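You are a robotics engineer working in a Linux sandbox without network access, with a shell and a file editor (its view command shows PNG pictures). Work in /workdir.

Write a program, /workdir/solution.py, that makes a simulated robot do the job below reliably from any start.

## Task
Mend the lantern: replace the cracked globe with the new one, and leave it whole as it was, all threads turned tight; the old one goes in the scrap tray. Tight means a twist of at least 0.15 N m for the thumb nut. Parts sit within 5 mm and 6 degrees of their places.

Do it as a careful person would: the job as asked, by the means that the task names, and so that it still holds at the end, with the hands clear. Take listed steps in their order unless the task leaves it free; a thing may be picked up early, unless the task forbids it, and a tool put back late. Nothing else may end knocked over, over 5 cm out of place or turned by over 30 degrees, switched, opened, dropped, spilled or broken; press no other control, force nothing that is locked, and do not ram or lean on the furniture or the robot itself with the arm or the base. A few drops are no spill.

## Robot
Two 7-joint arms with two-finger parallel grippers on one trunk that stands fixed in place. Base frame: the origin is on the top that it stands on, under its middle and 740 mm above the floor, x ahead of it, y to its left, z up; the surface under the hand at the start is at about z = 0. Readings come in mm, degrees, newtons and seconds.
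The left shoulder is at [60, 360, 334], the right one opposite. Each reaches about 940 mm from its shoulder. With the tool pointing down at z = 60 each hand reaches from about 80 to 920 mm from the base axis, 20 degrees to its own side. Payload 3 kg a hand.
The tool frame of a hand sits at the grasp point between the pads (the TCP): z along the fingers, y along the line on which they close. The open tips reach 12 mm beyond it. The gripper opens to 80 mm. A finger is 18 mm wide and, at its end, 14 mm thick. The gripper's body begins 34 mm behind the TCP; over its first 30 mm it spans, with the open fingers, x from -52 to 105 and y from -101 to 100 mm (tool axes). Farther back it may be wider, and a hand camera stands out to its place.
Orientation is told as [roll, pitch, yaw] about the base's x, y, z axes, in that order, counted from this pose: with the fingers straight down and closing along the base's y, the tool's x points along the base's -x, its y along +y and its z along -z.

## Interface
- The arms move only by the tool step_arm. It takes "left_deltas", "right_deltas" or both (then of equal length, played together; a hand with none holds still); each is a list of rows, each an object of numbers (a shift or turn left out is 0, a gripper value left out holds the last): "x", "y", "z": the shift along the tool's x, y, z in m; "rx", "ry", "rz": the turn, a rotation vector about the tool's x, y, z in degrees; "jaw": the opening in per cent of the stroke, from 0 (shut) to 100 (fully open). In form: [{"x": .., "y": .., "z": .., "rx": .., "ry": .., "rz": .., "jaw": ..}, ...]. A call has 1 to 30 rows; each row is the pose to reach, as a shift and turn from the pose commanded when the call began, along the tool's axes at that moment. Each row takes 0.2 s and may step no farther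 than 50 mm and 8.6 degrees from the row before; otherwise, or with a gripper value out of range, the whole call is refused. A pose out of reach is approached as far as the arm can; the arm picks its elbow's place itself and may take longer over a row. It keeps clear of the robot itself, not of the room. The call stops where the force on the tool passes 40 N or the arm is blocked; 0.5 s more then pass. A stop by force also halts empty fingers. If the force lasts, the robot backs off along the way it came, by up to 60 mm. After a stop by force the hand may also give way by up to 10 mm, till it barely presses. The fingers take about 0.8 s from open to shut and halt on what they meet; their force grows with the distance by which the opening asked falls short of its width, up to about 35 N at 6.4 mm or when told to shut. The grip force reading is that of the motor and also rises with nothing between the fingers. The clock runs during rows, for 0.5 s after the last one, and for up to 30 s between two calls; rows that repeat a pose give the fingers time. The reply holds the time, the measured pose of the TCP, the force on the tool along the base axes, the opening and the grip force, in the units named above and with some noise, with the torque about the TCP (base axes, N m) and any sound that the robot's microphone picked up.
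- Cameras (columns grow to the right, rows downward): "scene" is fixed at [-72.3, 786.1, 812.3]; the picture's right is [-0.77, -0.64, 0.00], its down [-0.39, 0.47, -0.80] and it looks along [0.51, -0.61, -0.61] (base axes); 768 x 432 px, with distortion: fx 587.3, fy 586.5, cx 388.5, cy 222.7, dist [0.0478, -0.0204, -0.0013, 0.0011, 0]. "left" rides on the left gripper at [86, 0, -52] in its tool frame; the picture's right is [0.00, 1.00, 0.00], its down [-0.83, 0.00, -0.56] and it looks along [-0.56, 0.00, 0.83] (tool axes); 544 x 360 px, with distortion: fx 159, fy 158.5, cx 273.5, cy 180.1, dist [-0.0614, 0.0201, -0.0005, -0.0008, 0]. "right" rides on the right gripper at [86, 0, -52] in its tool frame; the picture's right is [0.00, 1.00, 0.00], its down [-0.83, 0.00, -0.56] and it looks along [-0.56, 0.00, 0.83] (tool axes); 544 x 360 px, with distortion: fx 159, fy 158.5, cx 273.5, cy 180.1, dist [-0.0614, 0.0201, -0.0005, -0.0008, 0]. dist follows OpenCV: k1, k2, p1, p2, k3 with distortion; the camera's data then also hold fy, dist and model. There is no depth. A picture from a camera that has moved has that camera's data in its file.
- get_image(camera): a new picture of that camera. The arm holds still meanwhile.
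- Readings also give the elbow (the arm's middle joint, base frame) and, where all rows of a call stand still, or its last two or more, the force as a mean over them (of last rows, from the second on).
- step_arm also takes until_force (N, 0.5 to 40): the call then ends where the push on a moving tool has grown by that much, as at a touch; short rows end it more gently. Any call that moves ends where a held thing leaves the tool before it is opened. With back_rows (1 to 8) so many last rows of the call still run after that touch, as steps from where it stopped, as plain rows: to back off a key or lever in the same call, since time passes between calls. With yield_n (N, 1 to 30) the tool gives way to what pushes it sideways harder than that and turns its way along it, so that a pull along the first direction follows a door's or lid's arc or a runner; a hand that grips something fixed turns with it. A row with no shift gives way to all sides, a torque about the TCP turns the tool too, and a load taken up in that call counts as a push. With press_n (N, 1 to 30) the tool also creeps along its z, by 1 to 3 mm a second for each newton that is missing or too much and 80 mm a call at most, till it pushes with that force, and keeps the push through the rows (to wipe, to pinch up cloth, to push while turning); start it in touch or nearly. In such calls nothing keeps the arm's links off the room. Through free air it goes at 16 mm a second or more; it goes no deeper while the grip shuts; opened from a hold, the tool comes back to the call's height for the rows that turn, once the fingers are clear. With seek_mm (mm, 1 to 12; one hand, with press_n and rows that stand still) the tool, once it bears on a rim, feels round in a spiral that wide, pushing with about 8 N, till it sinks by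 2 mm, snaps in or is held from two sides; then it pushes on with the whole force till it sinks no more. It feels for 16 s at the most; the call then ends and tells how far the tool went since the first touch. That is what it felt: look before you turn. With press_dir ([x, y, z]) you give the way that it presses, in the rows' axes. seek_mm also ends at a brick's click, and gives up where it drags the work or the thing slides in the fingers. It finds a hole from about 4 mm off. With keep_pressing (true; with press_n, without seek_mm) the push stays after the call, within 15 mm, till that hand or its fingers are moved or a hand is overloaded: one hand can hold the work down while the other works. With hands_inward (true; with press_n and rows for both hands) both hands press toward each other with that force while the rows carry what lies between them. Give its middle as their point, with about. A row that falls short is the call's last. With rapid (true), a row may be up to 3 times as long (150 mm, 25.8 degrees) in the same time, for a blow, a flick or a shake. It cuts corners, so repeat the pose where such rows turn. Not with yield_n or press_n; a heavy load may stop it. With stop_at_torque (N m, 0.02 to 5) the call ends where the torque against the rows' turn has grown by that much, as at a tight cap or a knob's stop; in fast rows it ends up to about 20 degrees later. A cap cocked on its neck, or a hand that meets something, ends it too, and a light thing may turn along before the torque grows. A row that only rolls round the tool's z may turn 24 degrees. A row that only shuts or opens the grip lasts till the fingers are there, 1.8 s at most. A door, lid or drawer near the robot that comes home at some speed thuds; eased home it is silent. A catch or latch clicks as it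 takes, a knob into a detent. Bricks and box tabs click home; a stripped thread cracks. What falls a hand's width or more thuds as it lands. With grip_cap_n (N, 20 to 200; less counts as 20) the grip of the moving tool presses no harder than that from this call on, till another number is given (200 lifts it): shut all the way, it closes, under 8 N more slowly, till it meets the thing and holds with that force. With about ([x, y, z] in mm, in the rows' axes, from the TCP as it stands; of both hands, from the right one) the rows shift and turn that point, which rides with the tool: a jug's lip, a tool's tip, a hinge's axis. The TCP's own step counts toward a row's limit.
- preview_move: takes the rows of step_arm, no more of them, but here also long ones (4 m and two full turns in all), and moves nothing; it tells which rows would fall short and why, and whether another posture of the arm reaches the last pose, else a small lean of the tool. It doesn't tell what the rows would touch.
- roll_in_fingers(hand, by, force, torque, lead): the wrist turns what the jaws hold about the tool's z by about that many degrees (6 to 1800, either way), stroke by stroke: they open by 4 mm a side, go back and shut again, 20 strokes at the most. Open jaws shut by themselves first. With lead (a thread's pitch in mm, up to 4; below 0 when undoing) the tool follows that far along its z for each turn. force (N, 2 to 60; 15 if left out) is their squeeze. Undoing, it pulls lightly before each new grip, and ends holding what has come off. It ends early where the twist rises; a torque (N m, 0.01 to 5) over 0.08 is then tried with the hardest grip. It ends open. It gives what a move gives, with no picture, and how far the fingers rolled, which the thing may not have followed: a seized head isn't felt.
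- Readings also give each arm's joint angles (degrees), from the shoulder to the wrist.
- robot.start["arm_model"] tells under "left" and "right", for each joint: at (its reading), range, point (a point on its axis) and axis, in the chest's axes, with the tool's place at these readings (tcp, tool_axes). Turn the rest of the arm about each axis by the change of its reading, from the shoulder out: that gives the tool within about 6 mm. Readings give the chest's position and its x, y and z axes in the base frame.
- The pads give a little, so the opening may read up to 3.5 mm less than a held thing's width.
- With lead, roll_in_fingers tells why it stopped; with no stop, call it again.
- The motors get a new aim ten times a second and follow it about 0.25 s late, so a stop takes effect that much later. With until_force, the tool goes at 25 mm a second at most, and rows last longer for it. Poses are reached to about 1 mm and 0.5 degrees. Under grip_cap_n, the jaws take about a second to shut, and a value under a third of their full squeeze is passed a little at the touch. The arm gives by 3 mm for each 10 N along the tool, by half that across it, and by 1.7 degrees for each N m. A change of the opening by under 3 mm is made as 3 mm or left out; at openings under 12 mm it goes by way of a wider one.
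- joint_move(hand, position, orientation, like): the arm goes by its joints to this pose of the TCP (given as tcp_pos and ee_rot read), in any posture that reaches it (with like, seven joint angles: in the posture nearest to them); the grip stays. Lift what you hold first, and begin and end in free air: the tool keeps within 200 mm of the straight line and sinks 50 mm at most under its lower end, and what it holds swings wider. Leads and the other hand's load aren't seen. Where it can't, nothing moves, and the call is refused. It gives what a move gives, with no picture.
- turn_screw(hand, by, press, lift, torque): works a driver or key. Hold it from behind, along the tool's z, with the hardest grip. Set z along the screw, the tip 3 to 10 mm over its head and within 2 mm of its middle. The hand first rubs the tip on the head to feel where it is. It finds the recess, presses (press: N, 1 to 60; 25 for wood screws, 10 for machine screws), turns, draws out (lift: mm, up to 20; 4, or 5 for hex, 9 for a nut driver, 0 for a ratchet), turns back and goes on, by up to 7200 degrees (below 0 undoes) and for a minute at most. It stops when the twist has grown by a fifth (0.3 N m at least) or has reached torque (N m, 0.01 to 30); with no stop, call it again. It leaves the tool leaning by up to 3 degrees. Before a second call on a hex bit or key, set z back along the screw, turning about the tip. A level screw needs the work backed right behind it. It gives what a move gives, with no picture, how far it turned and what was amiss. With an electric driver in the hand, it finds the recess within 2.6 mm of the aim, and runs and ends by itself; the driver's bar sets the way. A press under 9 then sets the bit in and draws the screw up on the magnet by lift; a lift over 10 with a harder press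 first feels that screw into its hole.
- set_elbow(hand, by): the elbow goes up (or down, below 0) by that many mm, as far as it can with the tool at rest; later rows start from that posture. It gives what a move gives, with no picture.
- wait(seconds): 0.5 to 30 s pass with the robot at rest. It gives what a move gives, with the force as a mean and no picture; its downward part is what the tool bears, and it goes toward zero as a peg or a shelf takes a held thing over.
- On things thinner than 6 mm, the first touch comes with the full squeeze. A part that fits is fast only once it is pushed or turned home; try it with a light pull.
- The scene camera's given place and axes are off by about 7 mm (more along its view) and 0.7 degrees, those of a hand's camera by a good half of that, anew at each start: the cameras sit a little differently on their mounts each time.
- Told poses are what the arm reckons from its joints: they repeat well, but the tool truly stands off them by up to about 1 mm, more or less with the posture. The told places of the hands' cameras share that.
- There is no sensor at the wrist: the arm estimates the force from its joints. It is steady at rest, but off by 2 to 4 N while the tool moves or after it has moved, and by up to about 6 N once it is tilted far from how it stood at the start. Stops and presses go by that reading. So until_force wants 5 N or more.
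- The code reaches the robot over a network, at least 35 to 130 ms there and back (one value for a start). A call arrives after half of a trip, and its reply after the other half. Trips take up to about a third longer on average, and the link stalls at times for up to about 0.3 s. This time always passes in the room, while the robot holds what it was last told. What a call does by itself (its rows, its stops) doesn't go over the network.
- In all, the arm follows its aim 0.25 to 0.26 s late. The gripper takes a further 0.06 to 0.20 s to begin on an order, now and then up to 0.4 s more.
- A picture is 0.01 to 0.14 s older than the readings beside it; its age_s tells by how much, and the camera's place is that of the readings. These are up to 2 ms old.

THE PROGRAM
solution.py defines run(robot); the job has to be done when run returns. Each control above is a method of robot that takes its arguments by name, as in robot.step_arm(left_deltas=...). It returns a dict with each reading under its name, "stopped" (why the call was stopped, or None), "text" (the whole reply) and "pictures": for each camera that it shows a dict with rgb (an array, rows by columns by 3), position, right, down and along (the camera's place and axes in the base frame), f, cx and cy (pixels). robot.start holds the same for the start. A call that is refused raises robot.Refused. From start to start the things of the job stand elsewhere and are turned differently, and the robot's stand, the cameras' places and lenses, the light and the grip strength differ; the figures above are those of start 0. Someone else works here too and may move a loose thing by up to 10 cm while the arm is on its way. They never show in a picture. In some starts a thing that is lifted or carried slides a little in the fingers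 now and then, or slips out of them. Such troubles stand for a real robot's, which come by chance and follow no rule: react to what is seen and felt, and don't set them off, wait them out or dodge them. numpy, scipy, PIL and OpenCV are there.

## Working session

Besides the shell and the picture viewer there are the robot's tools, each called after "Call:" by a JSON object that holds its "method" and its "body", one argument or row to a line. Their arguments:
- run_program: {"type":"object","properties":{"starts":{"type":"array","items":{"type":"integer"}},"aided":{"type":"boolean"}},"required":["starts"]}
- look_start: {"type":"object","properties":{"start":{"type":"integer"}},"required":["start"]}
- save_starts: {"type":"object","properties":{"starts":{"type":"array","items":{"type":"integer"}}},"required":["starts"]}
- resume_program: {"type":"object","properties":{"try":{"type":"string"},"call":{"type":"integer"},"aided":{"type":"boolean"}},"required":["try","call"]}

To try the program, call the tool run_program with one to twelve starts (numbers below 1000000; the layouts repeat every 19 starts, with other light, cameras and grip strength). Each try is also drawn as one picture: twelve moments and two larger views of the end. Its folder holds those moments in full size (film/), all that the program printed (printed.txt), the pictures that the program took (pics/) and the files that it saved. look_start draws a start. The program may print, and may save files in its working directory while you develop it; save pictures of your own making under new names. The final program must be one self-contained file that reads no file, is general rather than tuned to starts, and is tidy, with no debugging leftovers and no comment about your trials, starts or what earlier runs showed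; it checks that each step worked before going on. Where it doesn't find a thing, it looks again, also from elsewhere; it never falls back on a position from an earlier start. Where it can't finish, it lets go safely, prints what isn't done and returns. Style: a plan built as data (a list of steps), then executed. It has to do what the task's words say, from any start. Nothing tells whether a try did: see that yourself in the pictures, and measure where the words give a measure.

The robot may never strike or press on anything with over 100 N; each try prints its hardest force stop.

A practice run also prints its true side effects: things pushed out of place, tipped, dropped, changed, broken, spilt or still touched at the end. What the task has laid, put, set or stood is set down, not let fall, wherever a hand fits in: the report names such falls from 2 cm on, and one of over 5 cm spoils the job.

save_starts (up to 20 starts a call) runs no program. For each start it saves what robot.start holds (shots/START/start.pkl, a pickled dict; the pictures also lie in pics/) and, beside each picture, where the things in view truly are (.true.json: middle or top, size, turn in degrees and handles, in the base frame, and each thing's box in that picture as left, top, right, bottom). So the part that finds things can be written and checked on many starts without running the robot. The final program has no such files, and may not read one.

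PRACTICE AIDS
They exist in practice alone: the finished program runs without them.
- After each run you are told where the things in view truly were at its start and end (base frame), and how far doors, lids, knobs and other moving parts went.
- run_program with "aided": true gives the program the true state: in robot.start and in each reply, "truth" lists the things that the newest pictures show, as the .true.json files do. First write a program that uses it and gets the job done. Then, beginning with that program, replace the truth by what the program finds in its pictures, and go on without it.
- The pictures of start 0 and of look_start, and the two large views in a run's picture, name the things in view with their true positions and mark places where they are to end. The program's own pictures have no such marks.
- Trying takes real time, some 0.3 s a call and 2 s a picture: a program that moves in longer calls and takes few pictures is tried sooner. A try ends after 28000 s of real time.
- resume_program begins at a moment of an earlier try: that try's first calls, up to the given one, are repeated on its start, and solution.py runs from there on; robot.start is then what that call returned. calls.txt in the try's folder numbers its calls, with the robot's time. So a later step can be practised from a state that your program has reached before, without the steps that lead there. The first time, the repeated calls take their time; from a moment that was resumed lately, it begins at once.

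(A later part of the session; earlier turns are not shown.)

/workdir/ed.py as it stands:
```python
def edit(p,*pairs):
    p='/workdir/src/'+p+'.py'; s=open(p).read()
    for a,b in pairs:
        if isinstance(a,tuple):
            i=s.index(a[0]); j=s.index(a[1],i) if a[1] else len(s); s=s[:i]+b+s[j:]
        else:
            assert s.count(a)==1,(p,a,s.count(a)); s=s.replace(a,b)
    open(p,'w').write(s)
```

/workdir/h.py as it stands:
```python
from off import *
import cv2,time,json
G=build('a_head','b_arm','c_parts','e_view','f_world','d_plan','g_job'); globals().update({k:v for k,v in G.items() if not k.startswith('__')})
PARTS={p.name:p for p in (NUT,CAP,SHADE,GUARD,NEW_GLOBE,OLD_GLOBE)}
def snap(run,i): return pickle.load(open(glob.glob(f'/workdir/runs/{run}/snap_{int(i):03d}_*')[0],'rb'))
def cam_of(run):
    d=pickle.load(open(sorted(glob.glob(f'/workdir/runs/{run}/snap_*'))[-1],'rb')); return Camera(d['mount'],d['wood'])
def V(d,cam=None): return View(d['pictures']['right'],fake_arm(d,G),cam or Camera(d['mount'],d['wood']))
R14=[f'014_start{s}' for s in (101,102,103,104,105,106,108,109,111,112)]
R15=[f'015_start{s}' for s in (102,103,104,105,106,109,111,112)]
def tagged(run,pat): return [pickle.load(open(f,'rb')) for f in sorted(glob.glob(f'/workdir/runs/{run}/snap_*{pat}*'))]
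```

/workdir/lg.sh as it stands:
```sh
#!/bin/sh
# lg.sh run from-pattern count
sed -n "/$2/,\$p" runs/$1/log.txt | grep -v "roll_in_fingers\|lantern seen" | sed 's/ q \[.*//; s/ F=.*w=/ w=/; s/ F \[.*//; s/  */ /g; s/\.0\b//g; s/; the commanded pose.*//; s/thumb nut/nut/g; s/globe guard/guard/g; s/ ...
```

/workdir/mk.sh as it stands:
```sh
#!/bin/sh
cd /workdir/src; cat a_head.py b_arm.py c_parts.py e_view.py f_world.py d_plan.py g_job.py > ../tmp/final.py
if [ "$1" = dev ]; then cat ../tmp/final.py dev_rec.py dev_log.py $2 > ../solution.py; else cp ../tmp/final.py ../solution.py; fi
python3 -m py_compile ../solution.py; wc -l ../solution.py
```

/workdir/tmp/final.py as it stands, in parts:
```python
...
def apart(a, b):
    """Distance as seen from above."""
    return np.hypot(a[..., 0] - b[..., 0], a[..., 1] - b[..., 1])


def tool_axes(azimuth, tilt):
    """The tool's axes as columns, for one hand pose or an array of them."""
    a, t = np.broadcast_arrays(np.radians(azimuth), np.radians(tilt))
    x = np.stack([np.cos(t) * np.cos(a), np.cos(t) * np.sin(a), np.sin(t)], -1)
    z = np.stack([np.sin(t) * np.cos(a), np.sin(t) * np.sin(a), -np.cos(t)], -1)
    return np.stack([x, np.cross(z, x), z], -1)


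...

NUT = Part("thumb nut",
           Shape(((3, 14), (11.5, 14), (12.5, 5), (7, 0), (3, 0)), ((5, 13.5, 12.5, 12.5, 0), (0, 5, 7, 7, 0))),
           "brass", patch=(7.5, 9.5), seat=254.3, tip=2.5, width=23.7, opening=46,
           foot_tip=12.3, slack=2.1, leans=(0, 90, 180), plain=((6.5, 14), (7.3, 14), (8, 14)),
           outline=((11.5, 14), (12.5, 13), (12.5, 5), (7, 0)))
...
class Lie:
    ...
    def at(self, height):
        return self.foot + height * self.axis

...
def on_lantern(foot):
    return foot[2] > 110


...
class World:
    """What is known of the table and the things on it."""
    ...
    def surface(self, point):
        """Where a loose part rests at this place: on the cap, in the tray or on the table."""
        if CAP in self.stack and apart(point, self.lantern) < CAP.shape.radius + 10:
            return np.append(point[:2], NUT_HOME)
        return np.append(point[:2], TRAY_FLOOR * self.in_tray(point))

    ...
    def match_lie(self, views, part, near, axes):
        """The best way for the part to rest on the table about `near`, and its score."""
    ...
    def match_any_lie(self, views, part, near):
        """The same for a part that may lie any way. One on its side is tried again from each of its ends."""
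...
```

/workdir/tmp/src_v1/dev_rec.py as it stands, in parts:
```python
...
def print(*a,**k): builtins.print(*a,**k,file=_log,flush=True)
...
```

```bash
cd /workdir; python3 - <<'E'
from ed import edit
edit('f_world',
 (("def any_axes(","def on_lantern"),'''def any_axes(leans, part):
    """The directions of the part's axis at these angles to the vertical."""
    yaws = np.arange(0, 180 if part.two_way else 360, 7.5 if part.tilt else 15)
    return [-tool_axes(yaw + 180, lean)[:, 2] for lean in leans for yaw in (yaws if lean % 180 else [0])]


'''),
 ("""        found = [self.match_lie(views, part, near, any_axes(part))]
""","""        leans = part.leans + (LEANING_ON_THE_ROD,) * bool(on_lantern(self.surface(near)))
        found = [self.match_lie(views, part, near, any_axes(leans, part))]
"""))
edit('c_parts',("TRAY_FLOOR = 4.0\n","TRAY_FLOOR = 4.0\nLEANING_ON_THE_ROD = 50   # the nut rests at this angle on the cap when it has toppled off the rod's tip\n"))
E
cat > t62.py <<'E'
from h import *
import re
for run in sorted(os.listdir('runs')):
    if not run.startswith('026'): continue
    for l in open(f'runs/{run}/log.txt'):
        m=re.match(r'\s*\[\d+\|(\d+)\] lie thumb nut near \[\s*(\S+)\s+(\S+)\s*\] .* true c=(\[.*?\]) tilt (\d+)',l)
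        if not m or eval(m[4])[2]<200: continue
        i=int(m[1]); d=snap(run,i)
        if 'search' not in d['tag']: continue
        w=World(); w.lantern=d['lantern']; w.tray=np.array([-999.,0,0]); w.tray_yaw=0
        lie,sc=w.match_any_lie([V(snap(run,k)) for k in (i-2,i-1,i)],NUT,w.lantern); c=np.array(eval(m[4]))
        one=[]
        for k in (i+3,i+4):
            e=snap(run,k)
            if 'find_again' in e['tag']: l2,s2=w.match_lie([V(e)],NUT,lie.at(9.5),[lie.axis]); one.append(f'{apart(l2.at(7),c):.1f}/{s2:.2f}')
        print(run,i,'true tilt',m[5],f'lean {lie.lean:.0f} err {apart(lie.at(7),c):.1f} score {sc:.2f}',one)
E
python3 t62.py; sed -n '24,40p;92,104p' runs/026_start301/log.txt | sed 's/ q \[.*//; s/  */ /g; s/\.0\b//g; s/thumb nut/nut/g' | cut -c1-170; echo; sed -n '112,142p' runs/026_start302/log.txt | sed 's/ q \[.*//; s/  */ /g; s/\.0\b//g; s/thumb nut/nut/g' | cut -c1-170
```

```text
026_start301 29 true tilt 50 lean 50 err 2.6 score 0.48 ['2.9/0.49', '2.3/0.47']
026_start301 85 true tilt 0 lean 0 err 2.3 score 0.66 ['2.1/0.42', '1.7/0.48']
026_start301 117 true tilt 90 lean 90 err 1.3 score 0.40 ['2.3/0.42', '2.3/0.29']
026_start301 129 true tilt 90 lean 90 err 1.4 score 0.39 ['0.4/0.48', '0.3/0.49']
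026_start301 170 true tilt 0 lean 50 err 3.5 score 0.40 ['1.9/0.33', '0.9/0.29']
026_start302 62 true tilt 52 lean 50 err 1.1 score 0.42 ['2.1/0.42', '1.4/0.47']
026_start302 120 true tilt 0 lean 0 err 1.0 score 0.61 ['1.3/0.55', '1.2/0.53']
026_start302 196 true tilt 51 lean 50 err 1.6 score 0.43 ['2.7/0.42', '1.6/0.48']
026_start302 228 true tilt 0 lean 50 err 2.4 score 0.42 ['3.4/0.49', '3.4/0.50']
026_start305 29 true tilt 49 lean 50 err 2.4 score 0.33 []
026_start305 37 true tilt 49 lean 50 err 2.0 score 0.34 []
026_start305 45 true tilt 49 lean 50 err 2.0 score 0.36 []
 [99] reach [495.7 7.2 262.7 -84.1 0. ] room 1.00
 [103|32] lie nut near [496.7 5. ] c=[496.5 6.8 260.7] lean 90 az -72 score 0.37 true c=[495, 8, 260] tilt 50 yaw -125
 [105|33] lie nut near [497.2 4.5] c=[496.6 7.4 260.7] lean 90 az -75 score 0.42 true c=[495, 8, 260] tilt 50 yaw -125
 [111] carry to [ 575. -235. 0.] room 1.00 az -93->-123 tilt 0->0 level 0
 [114|34] hold off [ 1.7 1.1 -4.4] tilt 52
 [116] down [ 575. -235. 0.] True high -0.7 F [-0.1 0. 1.6]
 [126|37] lie nut near [ 575. -235.] c=[ 579.3 -229. 7. ] lean 0 az 0 score 0.57 true c=[578, -228, 7] tilt 0 yaw -142
 [126] reach [ 579.3 -229. 14.5 285. 0. ] room 1.00
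 [131|39] lie nut near [ 579.3 -229. ] c=[ 579.2 -228.8 7. ] lean 0 az 0 score 0.55 true c=[578, -228, 7] tilt 0 yaw -142
 [133|40] lie nut near [ 579.2 -228.8] c=[ 561. -251.3 7. ] lean 0 az 0 score 0.01 true c=[514, -239, 7] tilt 0 yaw -142
 trouble: the nut is not in sight
 spots nut [[500, -240]] true c=[498, -242, 7] tilt 0 yaw -142
 [152|48] lie nut near [ 500. -240.] c=[ 499.6 -242.4 7. ] lean 0 az 0 score 0.60 true c=[498, -242, 7] tilt 0 yaw -142
 [155] reach [ 499.6 -242.4 14.5 285. 0. ] room 1.00
 [159|51] lie nut near [ 499.6 -242.4] c=[ 499.5 -242.2 7. ] lean 0 az 0 score 0.58 true c=[498, -242, 7] tilt 0 yaw -142
 [161|52] lie nut near [ 499.5 -242.2] c=[ 499.8 -242.2 7. ] lean 0 az 0 score 0.58 true c=[498, -242, 7] tilt 0 yaw -142
 [167] carry to [494.7 16.7 254.3] room 1.00 az -75->-45 tilt 0->0 level 0
 DROP 2.5 278.6108365239977 264
 trouble: let go on purpose
 spots nut [] true c=[478, 21, 261] tilt 90 yaw -109
 [408|117] lie nut near [494.8 17.1] c=[479.1 20.3 260.7] lean 90 az 162 score 0.40 true c=[478, 21, 261] tilt 90 yaw -109
 [408|117] rod nut [494.8 17.1] h 253.9 score 0.03 true c=[478, 21, 261] tilt 90 yaw -109
 [411] reach [479.1 20.3 262.7 348.4 0. ] room 1.00
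 [415|120] lie nut near [476.8 21.1] c=[480.1 20.3 260.7] lean 90 az 162 score 0.42 true c=[478, 21, 261] tilt 90 yaw -109
 [417|121] lie nut near [477.8 21.1] c=[480.2 20.4 260.7] lean 90 az 165 score 0.29 true c=[478, 21, 261] tilt 90 yaw -109
 trouble: the nut is not in sight
 spots nut [] true c=[478, 21, 261] tilt 90 yaw -109
 [436|129] lie nut near [494.8 17. ] c=[479.2 20.2 260.7] lean 90 az 162 score 0.39 true c=[478, 21, 261] tilt 90 yaw -109
 [436|129] rod nut [494.9 17. ] h 253.8 score 0.03 true c=[478, 21, 261] tilt 90 yaw -109
 [439] reach [479.2 20.2 262.7 168.3 0. ] room 1.00

 [466] reach [459.9 -70.2 14.5 300. 0. ] room 1.00
 [471|130] lie nut near [459.9 -70.2] c=[459.8 -70.2 7. ] lean 0 az 0 score 0.59 true c=[460, -69, 7] tilt 0 yaw -119
 [473|131] lie nut near [459.8 -70.2] c=[459.9 -70.3 7. ] lean 0 az 0 score 0.60 true c=[460, -69, 7] tilt 0 yaw -119
 [479] carry to [204.8 124.4 254.3] room 1.00 az -60->-30 tilt -0->0 level 0
 [487] down [204.8 124.4 254.3] True high 0 F [-0.1 0.6 1.8]
 [490|133] rod nut [204.8 124.2] h 254.2 score 0.58 true c=[204, 125, 261] tilt 0 yaw -79
ASIDE
 [493] reach [204.8 124.2 268.8 15. 0. ] room 1.00
 [497|136] rod nut [204.7 124.1] h 254.3 score 0.59 true c=[204, 125, 261] tilt 0 yaw -79
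 [499|137] rod nut [204.7 124.1] h 254.3 score 0.57 true c=[204, 125, 261] tilt 0 yaw -79
 [510] carry to [340. -5. 0.] room 1.00 az 35->-55 tilt -0->0 level 0
 [511] t=1091.1 step_arm p=[204.7, 124.5, 291.6] F=[0.1, 0.3, 0.8] M=[-0.19, 0.12, -0.15] w=0 ['heard: thud', 'stopped in row 4 (right hand): the held thing left the tool
 trouble: it slipped out of the fingers
 spots nut [[280, 135]] true c=[280, 134, 12] tilt 90 yaw -2
 [532|145] lie nut near [204.7 124. ] c=[207.2 123.3 255.2] lean 180 az -0 score 0.05 true c=[280, 134, 12] tilt 90 yaw -2
 [532|145] rod nut [204.6 124. ] h 254.3 score 0.01 true c=[280, 134, 12] tilt 90 yaw -2
 [540|148] lie nut near [280. 135.] c=[280.3 132.5 12.5] lean 90 az 96 score 0.45 true c=[280, 134, 12] tilt 90 yaw -2
 [544] reach [364.9 149.2 73.2 90. 65. ] room 0.54
 [548|152] lie new globe near [364.9 149.2] c=[364.3 148.9 41. ] lean 0 az 0 score 0.55 true c=[365, 150, 41] tilt 0 yaw 117
 [550|153] lie new globe near [364.3 148.9] c=[364.9 148.9 41. ] lean 0 az 0 score 0.56 true c=[365, 150, 41] tilt 0 yaw 117
 [556] carry to [390. -20. 0.] room 1.00 az 90->150 tilt 65->65 level 65
 [560] down [390. -20. 0.] True high -0.2 F [-2. -2.9 0. ]
 [563|155] lie new globe near [390. -20.] c=[389.7 -19.9 41. ] lean 0 az 0 score 0.52 true c=[389, -19, 41] tilt 0 yaw 177
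 [563] reach [286.1 131. 17.1 165. 50. ] room 0.04
 [568|157] lie nut near [280. 135.] c=[279.9 133.5 12.5] lean 90 az 87 score 0.45 true c=[280, 134, 12] tilt 90 yaw -2
 [570|158] lie nut near [280. 136.] c=[280.4 133.5 12.5] lean 90 az 87 score 0.38 true c=[280, 134, 12] tilt 90 yaw -2
 trouble: something is in the way to the nut
 [585] reach [286.2 132. 17.1 165. 50. ] room 0.07
 [589|166] lie nut near [280.5 136. ] c=[279.4 134. 12.5] lean 90 az 87 score 0.47 true c=[280, 134, 12] tilt 90 yaw -2
 [591|167] lie nut near [279.5 136.5] c=[279.9 133.5 12.5] lean 90 az 87 score 0.42 true c=[280, 134, 12] tilt 90 yaw -2
 [597] carry to [ 455. -240. 0.] room 0.54 az 165->195 tilt 50->50 level 50Traceback (most recent call last):
  File "/workdir/t62.py", line 14, in <module>
    e=snap(run,k)
  File "/workdir/h.py", line 5, in snap
    def snap(run,i): return pickle.load(open(glob.glob(f'/workdir/runs/{run}/snap_{int(i):03d}_*')[0],'rb'))
                                             ~~~~~~~~~~~~~~~~~~~~~~~~~~~~~~~~~~~~~~~~~~~~~~~~~~~~~^^^
IndexError: list index out of range
```

```bash
cd /workdir; grep -n "any_axes" src/[a-g]_*.py; ./mk.sh dev; awk 'length>120{print FILENAME": "FNR": "length": "$0}' src/[a-g]_*.py; df -h . | tail -1
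```

```text
src/f_world.py:38:def any_axes(leans, part):
src/f_world.py:257:        found = [self.match_lie(views, part, near, any_axes(leans, part))]
1656 ../solution.py
/dev/vda        252G   11G   71G  13% /
```

Call:
{"method": "run_program", "body": {
  "starts": [312,313,314,315,316,317,318,319,320,321,322,323],
  "aided": true
}}

```text
start 312: the program ran to its end; ended at 1006 s after 442 calls; force stops 0; side effects: none; picture: runs/027_start312/film.png
truly, at the start (base frame, mm): gas lantern base middle [390.0, 220.0, 129.0], turned -164.0 degrees; new globe middle [175.0, 23.0, 41.0], turned -155.0 degrees; globe guard middle [390.0, 220.0, 167.0], turned -164.0 degrees; lantern shade middle [390.0, 220.0, 220.0], turned -164.0 degrees; vent cap middle [390.0, 220.0, 240.0], turned -164.0 degrees; thumb nut middle [390.0, 220.0, 255.0], turned -164.0 degrees; cracked globe middle [390.0, 220.0, 159.0], turned -164.0 degrees; scrap top [426.0, -240.0, 4.0], turned -119.0 degrees; leaflet middle [595.0, 507.0, 133.0], turned -89.0 degrees
truly, at the end (base frame, mm): gas lantern base middle [390.0, 220.0, 129.0], turned -165.0 degrees; new globe middle [390.0, 221.0, 159.0], turned 160.0 degrees; globe guard middle [392.0, 222.0, 167.0], turned -165.0 degrees; lantern shade middle [390.0, 221.0, 219.0], turned -173.0 degrees; vent cap middle [390.0, 221.0, 240.0], turned -161.0 degrees; thumb nut middle [390.0, 220.0, 255.0], turned -160.0 degrees; cracked globe middle [426.0, -236.0, 45.0], turned -134.0 degrees; scrap top [426.0, -240.0, 4.0], turned -119.0 degrees
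4 troubles 1 slips ['The lantern is mended.']

start 313: the program ran to its end; ended at 790 s after 311 calls; force stops 0; side effects: none; picture: runs/027_start313/film.png
truly, at the start (base frame, mm): gas lantern base middle [291.0, 123.0, 129.0], turned -63.0 degrees; new globe middle [442.0, 82.0, 41.0], turned 101.0 degrees; globe guard middle [291.0, 123.0, 167.0], turned -63.0 degrees; lantern shade middle [291.0, 123.0, 220.0], turned -63.0 degrees; vent cap middle [291.0, 123.0, 240.0], turned -63.0 degrees; thumb nut middle [291.0, 123.0, 255.0], turned -63.0 degrees; cracked globe middle [291.0, 123.0, 159.0], turned -63.0 degrees; scrap top [262.0, -172.0, 4.0], turned -108.0 degrees; leaflet middle [634.0, 377.0, 133.0], turned -96.0 degrees
truly, at the end (base frame, mm): gas lantern base middle [290.0, 122.0, 129.0], turned -64.0 degrees; new globe middle [291.0, 123.0, 159.0], turned 129.0 degrees; globe guard middle [290.0, 123.0, 167.0], turned -62.0 degrees; lantern shade middle [291.0, 123.0, 219.0], turned -53.0 degrees; vent cap middle [291.0, 122.0, 240.0], turned -67.0 degrees; thumb nut middle [290.0, 122.0, 255.0], turned -85.0 degrees; cracked globe middle [264.0, -174.0, 45.0], turned 57.0 degrees; scrap top [262.0, -172.0, 4.0], turned -108.0 degrees
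0 troubles 0 slips ['The lantern is mended.']

start 314: the program ran to its end; ended at 793 s after 308 calls; force stops 0; side effects: none; picture: runs/027_start314/film.png
truly, at the start (base frame, mm): gas lantern base middle [315.0, 210.0, 129.0], turned -121.0 degrees; new globe middle [305.0, 33.0, 41.0], turned -116.0 degrees; globe guard middle [315.0, 210.0, 167.0], turned -121.0 degrees; lantern shade middle [315.0, 210.0, 220.0], turned -121.0 degrees; vent cap middle [315.0, 210.0, 240.0], turned -121.0 degrees; thumb nut middle [315.0, 210.0, 255.0], turned -121.0 degrees; cracked globe middle [315.0, 210.0, 159.0], turned -121.0 degrees; scrap top [524.0, -91.0, 4.0], turned -97.0 degrees; leaflet middle [632.0, 464.0, 133.0], turned -73.0 degrees; scrap tray middle [524.0, -91.0, 15.0], turned -97.0 degrees
truly, at the end (base frame, mm): gas lantern base middle [315.0, 209.0, 129.0], turned -121.0 degrees; new globe middle [315.0, 209.0, 159.0], turned -146.0 degrees; globe guard middle [315.0, 209.0, 167.0], turned -121.0 degrees; lantern shade middle [315.0, 209.0, 219.0], turned -120.0 degrees; vent cap middle [316.0, 209.0, 240.0], turned -108.0 degrees; thumb nut middle [315.0, 209.0, 255.0], turned -113.0 degrees; cracked globe middle [520.0, -93.0, 45.0], turned -148.0 degrees; scrap top [524.0, -91.0, 4.0], turned -97.0 degrees
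0 troubles 0 slips ['The lantern is mended.']

start 315: the program ran to its end; ended at 1334 s after 430 calls; force stops 0; side effects: none; picture: runs/027_start315/film.png
truly, at the start (base frame, mm): gas lantern base middle [492.0, 179.0, 129.0], turned -101.0 degrees; new globe middle [148.0, -8.0, 41.0], turned -54.0 degrees; globe guard middle [492.0, 179.0, 167.0], turned -101.0 degrees; lantern shade middle [492.0, 179.0, 220.0], turned -101.0 degrees; vent cap middle [492.0, 179.0, 240.0], turned -101.0 degrees; thumb nut middle [492.0, 179.0, 255.0], turned -101.0 degrees; cracked globe middle [492.0, 179.0, 159.0], turned -101.0 degrees; scrap top [487.0, -212.0, 4.0], turned -62.0 degrees
truly, at the end (base frame, mm): gas lantern base middle [492.0, 179.0, 129.0], turned -101.0 degrees; new globe middle [148.0, -8.0, 41.0], turned -54.0 degrees; globe guard middle [325.0, -41.0, 49.0], turned -70.0 degrees; lantern shade middle [327.0, 100.0, 12.0], turned -71.0 degrees; vent cap middle [411.0, 15.0, 9.0], turned -70.0 degrees; thumb nut middle [531.0, 0.0, 7.0], turned -143.0 degrees; cracked globe middle [492.0, -211.0, 45.0], turned -65.0 degrees; scrap top [487.0, -212.0, 4.0], turned -62.0 degrees
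10 troubles 0 slips ['Not done: put the cracked globe into the scrap tray; fit the']

start 316: the program ran to its end; ended at 841 s after 340 calls; force stops 0; side effects: none; picture: runs/027_start316/film.png
truly, at the start (base frame, mm): gas lantern base middle [220.0, 215.0, 129.0], turned -124.0 degrees; new globe middle [358.0, -23.0, 41.0], turned 155.0 degrees; globe guard middle [220.0, 215.0, 167.0], turned -124.0 degrees; lantern shade middle [220.0, 215.0, 220.0], turned -124.0 degrees; vent cap middle [220.0, 215.0, 240.0], turned -124.0 degrees; thumb nut middle [220.0, 215.0, 255.0], turned -124.0 degrees; cracked globe middle [220.0, 215.0, 159.0], turned -124.0 degrees; scrap top [198.0, -78.0, 4.0], turned -72.0 degrees; leaflet middle [563.0, 505.0, 133.0], turned -82.0 degrees
truly, at the end (base frame, mm): gas lantern base middle [220.0, 215.0, 129.0], turned -124.0 degrees; new globe middle [220.0, 215.0, 159.0], turned 95.0 degrees; globe guard middle [220.0, 216.0, 167.0], turned -124.0 degrees; lantern shade middle [221.0, 215.0, 219.0], turned -124.0 degrees; vent cap middle [221.0, 215.0, 240.0], turned -123.0 degrees; thumb nut middle [220.0, 215.0, 255.0], turned -54.0 degrees; cracked globe middle [201.0, -77.0, 45.0], turned -95.0 degrees; scrap top [198.0, -78.0, 4.0], turned -72.0 degrees
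0 troubles 0 slips ['The lantern is mended.']

start 317: the program ran to its end; ended at 776 s after 312 calls; force stops 0; side effects: none; picture: runs/027_start317/film.png
truly, at the start (base frame, mm): gas lantern base middle [460.0, 137.0, 129.0], turned -83.0 degrees; new globe middle [318.0, -23.0, 41.0], turned 154.0 degrees; globe guard middle [460.0, 137.0, 167.0], turned -83.0 degrees; lantern shade middle [460.0, 137.0, 220.0], turned -83.0 degrees; vent cap middle [460.0, 137.0, 240.0], turned -83.0 degrees; thumb nut middle [460.0, 137.0, 255.0], turned -83.0 degrees; cracked globe middle [460.0, 137.0, 159.0], turned -83.0 degrees; scrap top [279.0, -257.0, 4.0], turned -118.0 degrees; leaflet middle [682.0, 429.0, 133.0], turned -88.0 degrees
truly, at the end (base frame, mm): gas lantern base middle [460.0, 137.0, 129.0], turned -83.0 degrees; new globe middle [460.0, 138.0, 159.0], turned 124.0 degrees; globe guard middle [460.0, 137.0, 167.0], turned -83.0 degrees; lantern shade middle [460.0, 136.0, 219.0], turned -84.0 degrees; vent cap middle [460.0, 137.0, 240.0], turned -83.0 degrees; thumb nut middle [460.0, 137.0, 255.0], turned -89.0 degrees; cracked globe middle [278.0, -256.0, 45.0], turned -53.0 degrees; scrap top [279.0, -257.0, 4.0], turned -118.0 degrees
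0 troubles 0 slips ['The lantern is mended.']

start 318: the program ran to its end; ended at 815 s after 311 calls; force stops 0; side effects: none; picture: runs/027_start318/film.png
truly, at the start (base frame, mm): gas lantern base middle [286.0, 169.0, 129.0], turned -89.0 degrees; new globe middle [457.0, -72.0, 41.0], turned -90.0 degrees; globe guard middle [286.0, 169.0, 167.0], turned -89.0 degrees; lantern shade middle [286.0, 169.0, 220.0], turned -89.0 degrees; vent cap middle [286.0, 169.0, 240.0], turned -89.0 degrees; thumb nut middle [286.0, 169.0, 255.0], turned -89.0 degrees; cracked globe middle [286.0, 169.0, 159.0], turned -89.0 degrees; scrap top [474.0, -221.0, 4.0], turned -70.0 degrees; leaflet middle [624.0, 534.0, 133.0], turned -89.0 degrees
truly, at the end (base frame, mm): gas lantern base middle [286.0, 169.0, 129.0], turned -89.0 degrees; new globe middle [286.0, 169.0, 159.0], turned -179.0 degrees; globe guard middle [286.0, 169.0, 167.0], turned -90.0 degrees; lantern shade middle [286.0, 169.0, 219.0], turned -84.0 degrees; vent cap middle [286.0, 169.0, 240.0], turned -89.0 degrees; thumb nut middle [286.0, 169.0, 255.0], turned -53.0 degrees; cracked globe middle [476.0, -220.0, 45.0], turned -90.0 degrees; scrap top [474.0, -221.0, 4.0], turned -70.0 degrees
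0 troubles 0 slips ['The lantern is mended.']

start 319: the program ran to its end; ended at 806 s after 303 calls; force stops 0; side effects: none; picture: runs/027_start319/film.png
truly, at the start (base frame, mm): gas lantern base middle [231.0, 177.0, 129.0], turned -174.0 degrees; new globe middle [358.0, 4.0, 41.0], turned 37.0 degrees; globe guard middle [231.0, 177.0, 167.0], turned -174.0 degrees; lantern shade middle [231.0, 177.0, 220.0], turned -174.0 degrees; vent cap middle [231.0, 177.0, 240.0], turned -174.0 degrees; thumb nut middle [231.0, 177.0, 255.0], turned -174.0 degrees; cracked globe middle [231.0, 177.0, 159.0], turned -174.0 degrees; scrap top [386.0, -185.0, 4.0], turned -117.0 degrees
truly, at the end (base frame, mm): gas lantern base middle [231.0, 177.0, 129.0], turned -174.0 degrees; new globe middle [232.0, 177.0, 159.0], turned 36.0 degrees; globe guard middle [230.0, 177.0, 167.0], turned -178.0 degrees; lantern shade middle [231.0, 177.0, 219.0], turned -168.0 degrees; vent cap middle [231.0, 177.0, 240.0], turned -174.0 degrees; thumb nut middle [232.0, 177.0, 255.0], turned -176.0 degrees; cracked globe middle [389.0, -188.0, 45.0], turned 126.0 degrees; scrap top [386.0, -185.0, 4.0], turned -117.0 degrees
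0 troubles 0 slips ['The lantern is mended.']

start 320: the program ran to its end; ended at 914 s after 364 calls; force stops 0; side effects: none; picture: runs/027_start320/film.png
truly, at the start (base frame, mm): gas lantern base middle [493.0, 17.0, 129.0], turned -173.0 degrees; new globe middle [282.0, 74.0, 41.0], turned -107.0 degrees; globe guard middle [493.0, 17.0, 167.0], turned -173.0 degrees; lantern shade middle [493.0, 17.0, 220.0], turned -173.0 degrees; vent cap middle [493.0, 17.0, 240.0], turned -173.0 degrees; thumb nut middle [493.0, 17.0, 255.0], turned -173.0 degrees; cracked globe middle [493.0, 17.0, 159.0], turned -173.0 degrees; scrap top [272.0, -155.0, 4.0], turned -96.0 degrees; leaflet middle [580.0, 362.0, 133.0], turned -77.0 degrees
truly, at the end (base frame, mm): gas lantern base middle [493.0, 17.0, 129.0], turned -173.0 degrees; new globe middle [493.0, 17.0, 159.0], turned -107.0 degrees; globe guard middle [491.0, 17.0, 167.0], turned -166.0 degrees; lantern shade middle [493.0, 16.0, 219.0], turned -159.0 degrees; vent cap middle [493.0, 16.0, 240.0], turned -171.0 degrees; thumb nut middle [493.0, 17.0, 255.0], turned 145.0 degrees; cracked globe middle [274.0, -156.0, 45.0], turned 97.0 degrees; scrap top [272.0, -155.0, 4.0], turned -96.0 degrees
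1 troubles 0 slips ['The lantern is mended.']

start 321: the program ran to its end; ended at 816 s after 347 calls; force stops 0; side effects: none; picture: runs/027_start321/film.png
truly, at the start (base frame, mm): gas lantern base middle [206.0, 127.0, 129.0], turned -67.0 degrees; new globe middle [365.0, 150.0, 41.0], turned 117.0 degrees; globe guard middle [206.0, 127.0, 167.0], turned -67.0 degrees; lantern shade middle [206.0, 127.0, 220.0], turned -67.0 degrees; vent cap middle [206.0, 127.0, 240.0], turned -67.0 degrees; thumb nut middle [206.0, 127.0, 255.0], turned -67.0 degrees; cracked globe middle [206.0, 127.0, 159.0], turned -67.0 degrees; leaflet middle [559.0, 375.0, 133.0], turned -86.0 degrees
truly, at the end (base frame, mm): gas lantern base middle [206.0, 127.0, 129.0], turned -67.0 degrees; new globe middle [206.0, 126.0, 159.0], turned 178.0 degrees; globe guard middle [207.0, 127.0, 167.0], turned -66.0 degrees; lantern shade middle [206.0, 127.0, 219.0], turned -67.0 degrees; vent cap middle [205.0, 126.0, 240.0], turned -58.0 degrees; thumb nut middle [206.0, 127.0, 255.0], turned -40.0 degrees; cracked globe middle [238.0, -118.0, 45.0], turned -67.0 degrees
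0 troubles 0 slips ['The lantern is mended.']

start 322: the program ran to its end; ended at 816 s after 328 calls; force stops 0; side effects: none; picture: runs/027_start322/film.png
truly, at the start (base frame, mm): gas lantern base middle [329.0, 107.0, 129.0], turned -103.0 degrees; new globe middle [350.0, -44.0, 41.0], turned -66.0 degrees; globe guard middle [329.0, 107.0, 167.0], turned -103.0 degrees; lantern shade middle [329.0, 107.0, 220.0], turned -103.0 degrees; vent cap middle [329.0, 107.0, 240.0], turned -103.0 degrees; thumb nut middle [329.0, 107.0, 255.0], turned -103.0 degrees; cracked globe middle [329.0, 107.0, 159.0], turned -103.0 degrees; scrap top [200.0, -106.0, 4.0], turned 42.0 degrees; leaflet middle [604.0, 459.0, 133.0], turned -88.0 degrees
truly, at the end (base frame, mm): gas lantern base middle [329.0, 107.0, 129.0], turned -103.0 degrees; new globe middle [330.0, 107.0, 159.0], turned -66.0 degrees; globe guard middle [331.0, 107.0, 167.0], turned -103.0 degrees; lantern shade middle [330.0, 107.0, 219.0], turned -97.0 degrees; vent cap middle [330.0, 107.0, 240.0], turned -102.0 degrees; thumb nut middle [329.0, 107.0, 255.0], turned -92.0 degrees; cracked globe middle [202.0, -105.0, 45.0], turned -73.0 degrees; scrap top [200.0, -106.0, 4.0], turned 42.0 degrees
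0 troubles 0 slips ['The lantern is mended.']

start 323: the program ran to its end; ended at 781 s after 304 calls; force stops 0; side effects: none; picture: runs/027_start323/film.png
truly, at the start (base frame, mm): gas lantern base middle [409.0, 201.0, 129.0], turned -41.0 degrees; new globe middle [306.0, 54.0, 41.0], turned 50.0 degrees; globe guard middle [409.0, 201.0, 167.0], turned -41.0 degrees; lantern shade middle [409.0, 201.0, 220.0], turned -41.0 degrees; vent cap middle [409.0, 201.0, 240.0], turned -41.0 degrees; thumb nut middle [409.0, 201.0, 255.0], turned -41.0 degrees; cracked globe middle [409.0, 201.0, 159.0], turned -41.0 degrees; scrap top [384.0, -145.0, 4.0], turned -70.0 degrees; leaflet middle [638.0, 404.0, 133.0], turned -96.0 degrees
truly, at the end (base frame, mm): gas lantern base middle [408.0, 201.0, 129.0], turned -41.0 degrees; new globe middle [408.0, 201.0, 159.0], turned -10.0 degrees; globe guard middle [408.0, 202.0, 167.0], turned -43.0 degrees; lantern shade middle [408.0, 201.0, 219.0], turned -42.0 degrees; vent cap middle [408.0, 202.0, 240.0], turned -42.0 degrees; thumb nut middle [408.0, 201.0, 255.0], turned -58.0 degrees; cracked globe middle [385.0, -145.0, 45.0], turned -131.0 degrees; scrap top [384.0, -145.0, 4.0], turned -70.0 degrees
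0 troubles 0 slips ['The lantern is mended.']
```

```bash
cd /workdir; ./lg.sh 027_start315 "put the cracked" 45 170; echo; grep -B4 -A3 trouble runs/027_start312/log.txt runs/027_start320/log.txt -h | sed 's/ q \[.*//; s/  */ /g; s/\.0\b//g; s/thumb nut/nut/g' | cut -c1-170
```

```text
put the cracked globe into the scrap tray
 [125] reach [491.4 180.1 191.2 120. 65. ] room 1.00
 [129|37] rod cracked globe [491.4 180. ] h 117.8 score 0.46 true c=[492, 179, 159] tilt 0
 [131|38] rod cracked globe [491.5 180. ] h 117.6 score 0.43 true c=[492, 179, 159] tilt 0
 [137] carry to [ 488. -209. 4.] room 1.00 az 120->150 tilt 65->65 level 65
 [141|39] hold off [-2.3 1.7 13.8] tilt 0
 [143] down [ 488. -209. 4.] True high 14
 [146|40] lie cracked globe near [ 488. -209.] c=[ 490.8 -209.6 45. ] lean 0 az 0 score 0.28 true c=[492, -211, 45] tilt 0
 trouble: the cracked globe is not in sight
 spots cracked globe [[640, -20], [710, -480], [650, -70], [775, 485], [135, -45]] true c=[492, -211, 45] tilt 0
 [165|48] lie cracked globe near [640. -20.] c=[607.9 -33.9 29.2] lean 90 az 155 score 0.31 true c=[492, -211, 45] tilt 0
 [165|48] lie cracked globe near [644.9 -51.5] c=[619.9 -47.4 29.2] lean 90 az -26 score 0.27 true c=[492, -211, 45] tilt 0
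 [165|48] lie cracked globe near [570.8 -16.3] c=[577.2 -18.8 29.2] lean 90 az 153 score 0.30 true c=[492, -211, 45] tilt 0
 [173|51] lie cracked globe near [ 710. -480.] c=[ 725.9 -499.4 29.2] lean 90 az 58 score 0.22 true c=[492, -211, 45] tilt 0
 [173|51] lie cracked globe near [ 704.4 -534.4] c=[ 713.3 -533.4 29.2] lean 90 az -122 score 0.18 true c=[492, -211, 45] tilt 0
 [173|51] lie cracked globe near [ 747.3 -464.5] c=[ 761.4 -486.5 29.2] lean 90 az 60 score 0.22 true c=[492, -211, 45] tilt 0
 [181|54] rod cracked globe [490.5 180. ] h 117.7 score 0.26 true c=[492, -211, 45] tilt 0
 [189|57] lie cracked globe near [650. -70.] c=[625.8 -56.4 41. ] lean 0 az 0 score 0.29 true c=[492, -211, 45] tilt 0
 [197|60] lie cracked globe near [135. -45.] c=[124.9 -30.5 29.2] lean 90 az 15 score 0.19 true c=[492, -211, 45] tilt 0
 [197|60] lie cracked globe near [ 85.2 -40.7] c=[ 87.1 -38.2 29.2] lean 90 az -166 score 0.08 true c=[492, -211, 45] tilt 0
 [197|60] lie cracked globe near [164.6 -20.2] c=[162. -4.8 29.2] lean 90 az 17 score 0.20 true c=[492, -211, 45] tilt 0
 [201] reach [604.9 -53.1 101. 105. 65. ] room 0.97
 [205|64] lie guard near [604.1 -50.2] c=[604.2 -50.6 48.8] lean 0 az 0 score 0.70 true c=[605, -51, 49] tilt 0
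 [207|65] lie guard near [604.2 -50.6] c=[604.6 -50.2 48.8] lean 0 az 0 score 0.69 true c=[605, -51, 49] tilt 0
 [213] carry to [325. -40. 0.] room 0.98 az 105->165 tilt 65->65 level 65
 [217] down [325. -40. 0.] True high 0.2
 [220|67] lie guard near [325. -40.] c=[324.8 -39.7 48.8] lean 0 az 0 score 0.79 true c=[325, -41, 49] tilt 0
 [220] reach [580.8 -21.1 29.2 154.6 -10. ] room 1.00
 [225|69] lie cracked globe near [607.9 -33.9] c=[631.1 -34.5 29.2] lean 90 az 155 score 0.05 true c=[492, -211, 45] tilt 0
 trouble: the cracked globe is not in sight
 spots cracked globe [[300, 0], [350, 0], [370, -55], [120, 25], [310, -85]] true c=[492, -211, 45] tilt 0
 [244|77] lie cracked globe near [300. 0.] c=[307.9 -24.6 41. ] lean 0 az 0 score 0.27 true c=[492, -211, 45] tilt 0
 [252|80] lie cracked globe near [350. 0.] c=[325.4 -24.1 41. ] lean 0 az 0 score 0.27 true c=[492, -211, 45] tilt 0
 [260|83] rod cracked globe [490.6 179.9] h 117.6 score 0.26 true c=[492, -211, 45] tilt 0
 [268|86] lie cracked globe near [370. -55.] c=[341.2 -38.7 29.2] lean 90 az 105 score 0.26 true c=[492, -211, 45] tilt 0
 [268|86] lie cracked globe near [351.9 -78.3] c=[326.4 -62.8 29.2] lean 90 az -76 score 0.24 true c=[492, -211, 45] tilt 0
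 [268|86] lie cracked globe near [330.5 0.9] c=[312. -18.8 29.2] lean 90 az 106 score 0.24 true c=[492, -211, 45] tilt 0
 [276|89] lie cracked globe near [120. 25.] c=[129.8 4.8 29.2] lean 90 az 150 score 0.22 true c=[492, -211, 45] tilt 0
 [276|89] lie cracked globe near [165.1 -15.9] c=[159.9 -12.5 29.2] lean 90 az -30 score 0.23 true c=[492, -211, 45] tilt 0
 [276|89] lie cracked globe near [94.4 25.6] c=[76.4 9.3 29.2] lean 90 az 150 score 0.08 true c=[492, -211, 45] tilt 0
 [284|92] lie cracked globe near [310. -85.] c=[327.9 -65.5 29.2] lean 90 az 121 score 0.25 true c=[492, -211, 45] tilt 0
 [284|92] lie cracked globe near [ 349.1 -100.6] c=[350.7 -75.3 29.2] lean 90 az -56 score 0.07 true c=[492, -211, 45] tilt 0
 [284|92] lie cracked globe near [306.6 -30.5] c=[321.8 -9.2 29.2] lean 90 az 122 score 0.25 true c=[492, -211, 45] tilt 0
 trouble: the cracked globe is not in sight
 spots cracked globe [[300, 0], [370, -25], [340, -85], [265, 80], [120, 25]] true c=[492, -211, 45] tilt 0

 [26|10] lie new globe near [201.9 2.8] c=[209.4 -17.2 29.2] lean 90 az 15 score 0.15 true c=[233, -10, 41] tilt 0 yaw -170
 [34|13] lie new globe near [160. 55.] c=[172.8 28. 29.2] lean 90 az 173 score 0.09 true c=[233, -10, 41] tilt 0 yaw -170
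 [34|13] lie new globe near [213.5 23.4] c=[208.1 -0.2 29.2] lean 90 az -6 score 0.19 true c=[233, -10, 41] tilt 0 yaw -170
 [34|13] lie new globe near [132. 32.7] c=[125.4 9.2 29.2] lean 90 az 175 score 0.07 true c=[233, -10, 41] tilt 0 yaw -170
 trouble: the new globe is not in sight
 spots new globe [[705, 480], [510, 495], [30, 600], [30, 685], [35, 550]] true c=[233, -10, 41] tilt 0 yaw -170
 trouble: the new globe is not in sight
 spots new globe [[510, 495], [485, 630], [750, 470], [480, 455], [750, 405]] true c=[233, -10, 41] tilt 0 yaw -170
 trouble: the new globe is not in sight
 spots new globe [[510, 495], [485, 620], [480, 450], [235, -30], [235, 20]] true c=[233, -10, 41] tilt 0 yaw -170
 [75|31] lie new globe near [235. -30.] c=[233.8 -8.6 41. ] lean 0 az 0 score 0.56 true c=[233, -10, 41] tilt 0 yaw -170
unscrew the nut and set it aside
--
 [294|87] lie vent cap near [495.1 71.4] c=[494.9 71.3 8.5] lean 0 az 0 score 0.65 true c=[495, 70, 9] tilt 0 yaw 165
 [296|88] lie vent cap near [494.9 71.3] c=[494.9 71.1 8.5] lean 0 az 0 score 0.62 true c=[495, 70, 9] tilt 0 yaw 165
 [298] carry to [390.7 222.1 231.5] room 1.00 az -45->-15 tilt 0->0 level 0
 [299] t=663.4 step_arm p=[487.1, 81.2, 98.3] F=[-0.8, -0.3, 1.8] M=[0.19, -0.13, -0.07] w=9.8 ['stopped in row 4 (right hand): the held thing left the tool; the commande
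 trouble: it slipped out of the fingers
 spots vent cap [[500, 75], [720, 485], [465, 55], [500, 35], [465, 95]] true c=[497, 72, 9] tilt 0 yaw 168
 [320|96] lie vent cap near [500. 75.] c=[497.2 73.1 8.5] lean 0 az 0 score 0.71 true c=[497, 72, 9] tilt 0 yaw 168
 [323] reach [497.2 73.1 14.5 315. 0. ] room 1.00
--
set the nut on its thread
 [249] reach [ 439.8 -159.8 14.5 285. 0. ] room 0.86
 [253|67] lie nut near [ 439.8 -159.8] c=[ 440.6 -148.1 7. ] lean 0 az 0 score 0.58 true c=[448, -101, 7] tilt 0 yaw -169
 [255|68] lie nut near [ 440.6 -148.1] c=[ 449. -124.4 7. ] lean 0 az 0 score -0.01 true c=[450, -85, 7] tilt 0 yaw -169
 trouble: the nut is not in sight
 spots nut [[450, -85]] true c=[450, -85, 7] tilt 0 yaw -169
 [274|76] lie nut near [450. -85.] c=[448.5 -85.6 7. ] lean 0 az 0 score 0.69 true c=[450, -85, 7] tilt 0 yaw -169
 [277] reach [449.2 -88.5 17.1 105. 50. ] room 1.00
```

```bash
cd /workdir; ls; wc -l src/*.py; cat mk.sh; cat h.py; cat ed.py; cat lg.sh
```

```text
__pycache__
cam.py
e1.py
e2.py
e3.py
e4.py
e5.py
ed.py
h.py
kin.py
lg.sh
lib0.py
mk.sh
mont.py
off.py
pics
pv.py
runs
shots
show.py
solution.py
src
start0
t1.py
t10.py
t11.py
t12.py
t13.py
t14.py
t15.py
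t16.py
t17.py
t18.py
t19.py
t2.py
t20.py
t21.py
t22.py
t23.py
t24.py
t25.py
t26.py
t27.py
t28.py
t29.py
t3.py
t30.py
t31.py
t32.py
t33.py
t34.py
t35.py
t36.py
t37.py
t38.py
t39.py
t4.py
t40.py
t41.py
t42.py
t43.py
t44.py
t45.py
t46.py
t47.py
t48.py
t49.py
t5.py
t50.py
t51.py
t52.py
t53.py
t54.py
t55.py
t56.py
t57.py
t58.py
t59.py
t6.py
t60.py
t61.py
t62.py
t7.py
t8.py
t9.py
tmp
   28 src/a_head.py
  242 src/b_arm.py
  183 src/c_parts.py
  219 src/d_plan.py
    6 src/dev_base.py
   49 src/dev_log.py
   24 src/dev_rec.py
  191 src/e_view.py
  286 src/f_world.py
  434 src/g_job.py
  110 src/x_aided.py
   30 src/x_drop.py
   31 src/x_flip.py
   30 src/x_flip2.py
   19 src/x_grip.py
   10 src/x_look.py
   29 src/x_now.py
   40 src/x_nut.py
   21 src/x_nut2.py
   20 src/x_resume.py
    7 src/x_survey.py
 2009 total
#!/bin/sh
cd /workdir/src; cat a_head.py b_arm.py c_parts.py e_view.py f_world.py d_plan.py g_job.py > ../tmp/final.py
if [ "$1" = dev ]; then cat ../tmp/final.py dev_rec.py dev_log.py $2 > ../solution.py; else cp ../tmp/final.py ../solution.py; fi
python3 -m py_compile ../solution.py; wc -l ../solution.py
from off import *
import cv2,time,json
G=build('a_head','b_arm','c_parts','e_view','f_world','d_plan','g_job'); globals().update({k:v for k,v in G.items() if not k.startswith('__')})
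PARTS={p.name:p for p in (NUT,CAP,SHADE,GUARD,NEW_GLOBE,OLD_GLOBE)}
def snap(run,i): return pickle.load(open(glob.glob(f'/workdir/runs/{run}/snap_{int(i):03d}_*')[0],'rb'))
def cam_of(run):
    d=pickle.load(open(sorted(glob.glob(f'/workdir/runs/{run}/snap_*'))[-1],'rb')); return Camera(d['mount'],d['wood'])
def V(d,cam=None): return View(d['pictures']['right'],fake_arm(d,G),cam or Camera(d['mount'],d['wood']))
R14=[f'014_start{s}' for s in (101,102,103,104,105,106,108,109,111,112)]
R15=[f'015_start{s}' for s in (102,103,104,105,106,109,111,112)]
def tagged(run,pat): return [pickle.load(open(f,'rb')) for f in sorted(glob.glob(f'/workdir/runs/{run}/snap_*{pat}*'))]
def edit(p,*pairs):
    p='/workdir/src/'+p+'.py'; s=open(p).read()
    for a,b in pairs:
        if isinstance(a,tuple):
            i=s.index(a[0]); j=s.index(a[1],i) if a[1] else len(s); s=s[:i]+b+s[j:]
        else:
            assert s.count(a)==1,(p,a,s.count(a)); s=s.replace(a,b)
    open(p,'w').write(s)
#!/bin/sh
# lg.sh run from-pattern count
sed -n "/$2/,\$p" runs/$1/log.txt | grep -v "roll_in_fingers\|lantern seen" | sed 's/ q \[.*//; s/ F=.*w=/ w=/; s/ F \[.*//; s/  */ /g; s/\.0\b//g; s/; the commanded pose.*//; s/thumb nut/nut/g; s/globe guard/guard/g; s/lantern shade/shade/g; s/vent cap/cap/g; s/ yaw [-0-9.]*//' | cut -c1-${4:-150} | head -$3
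```

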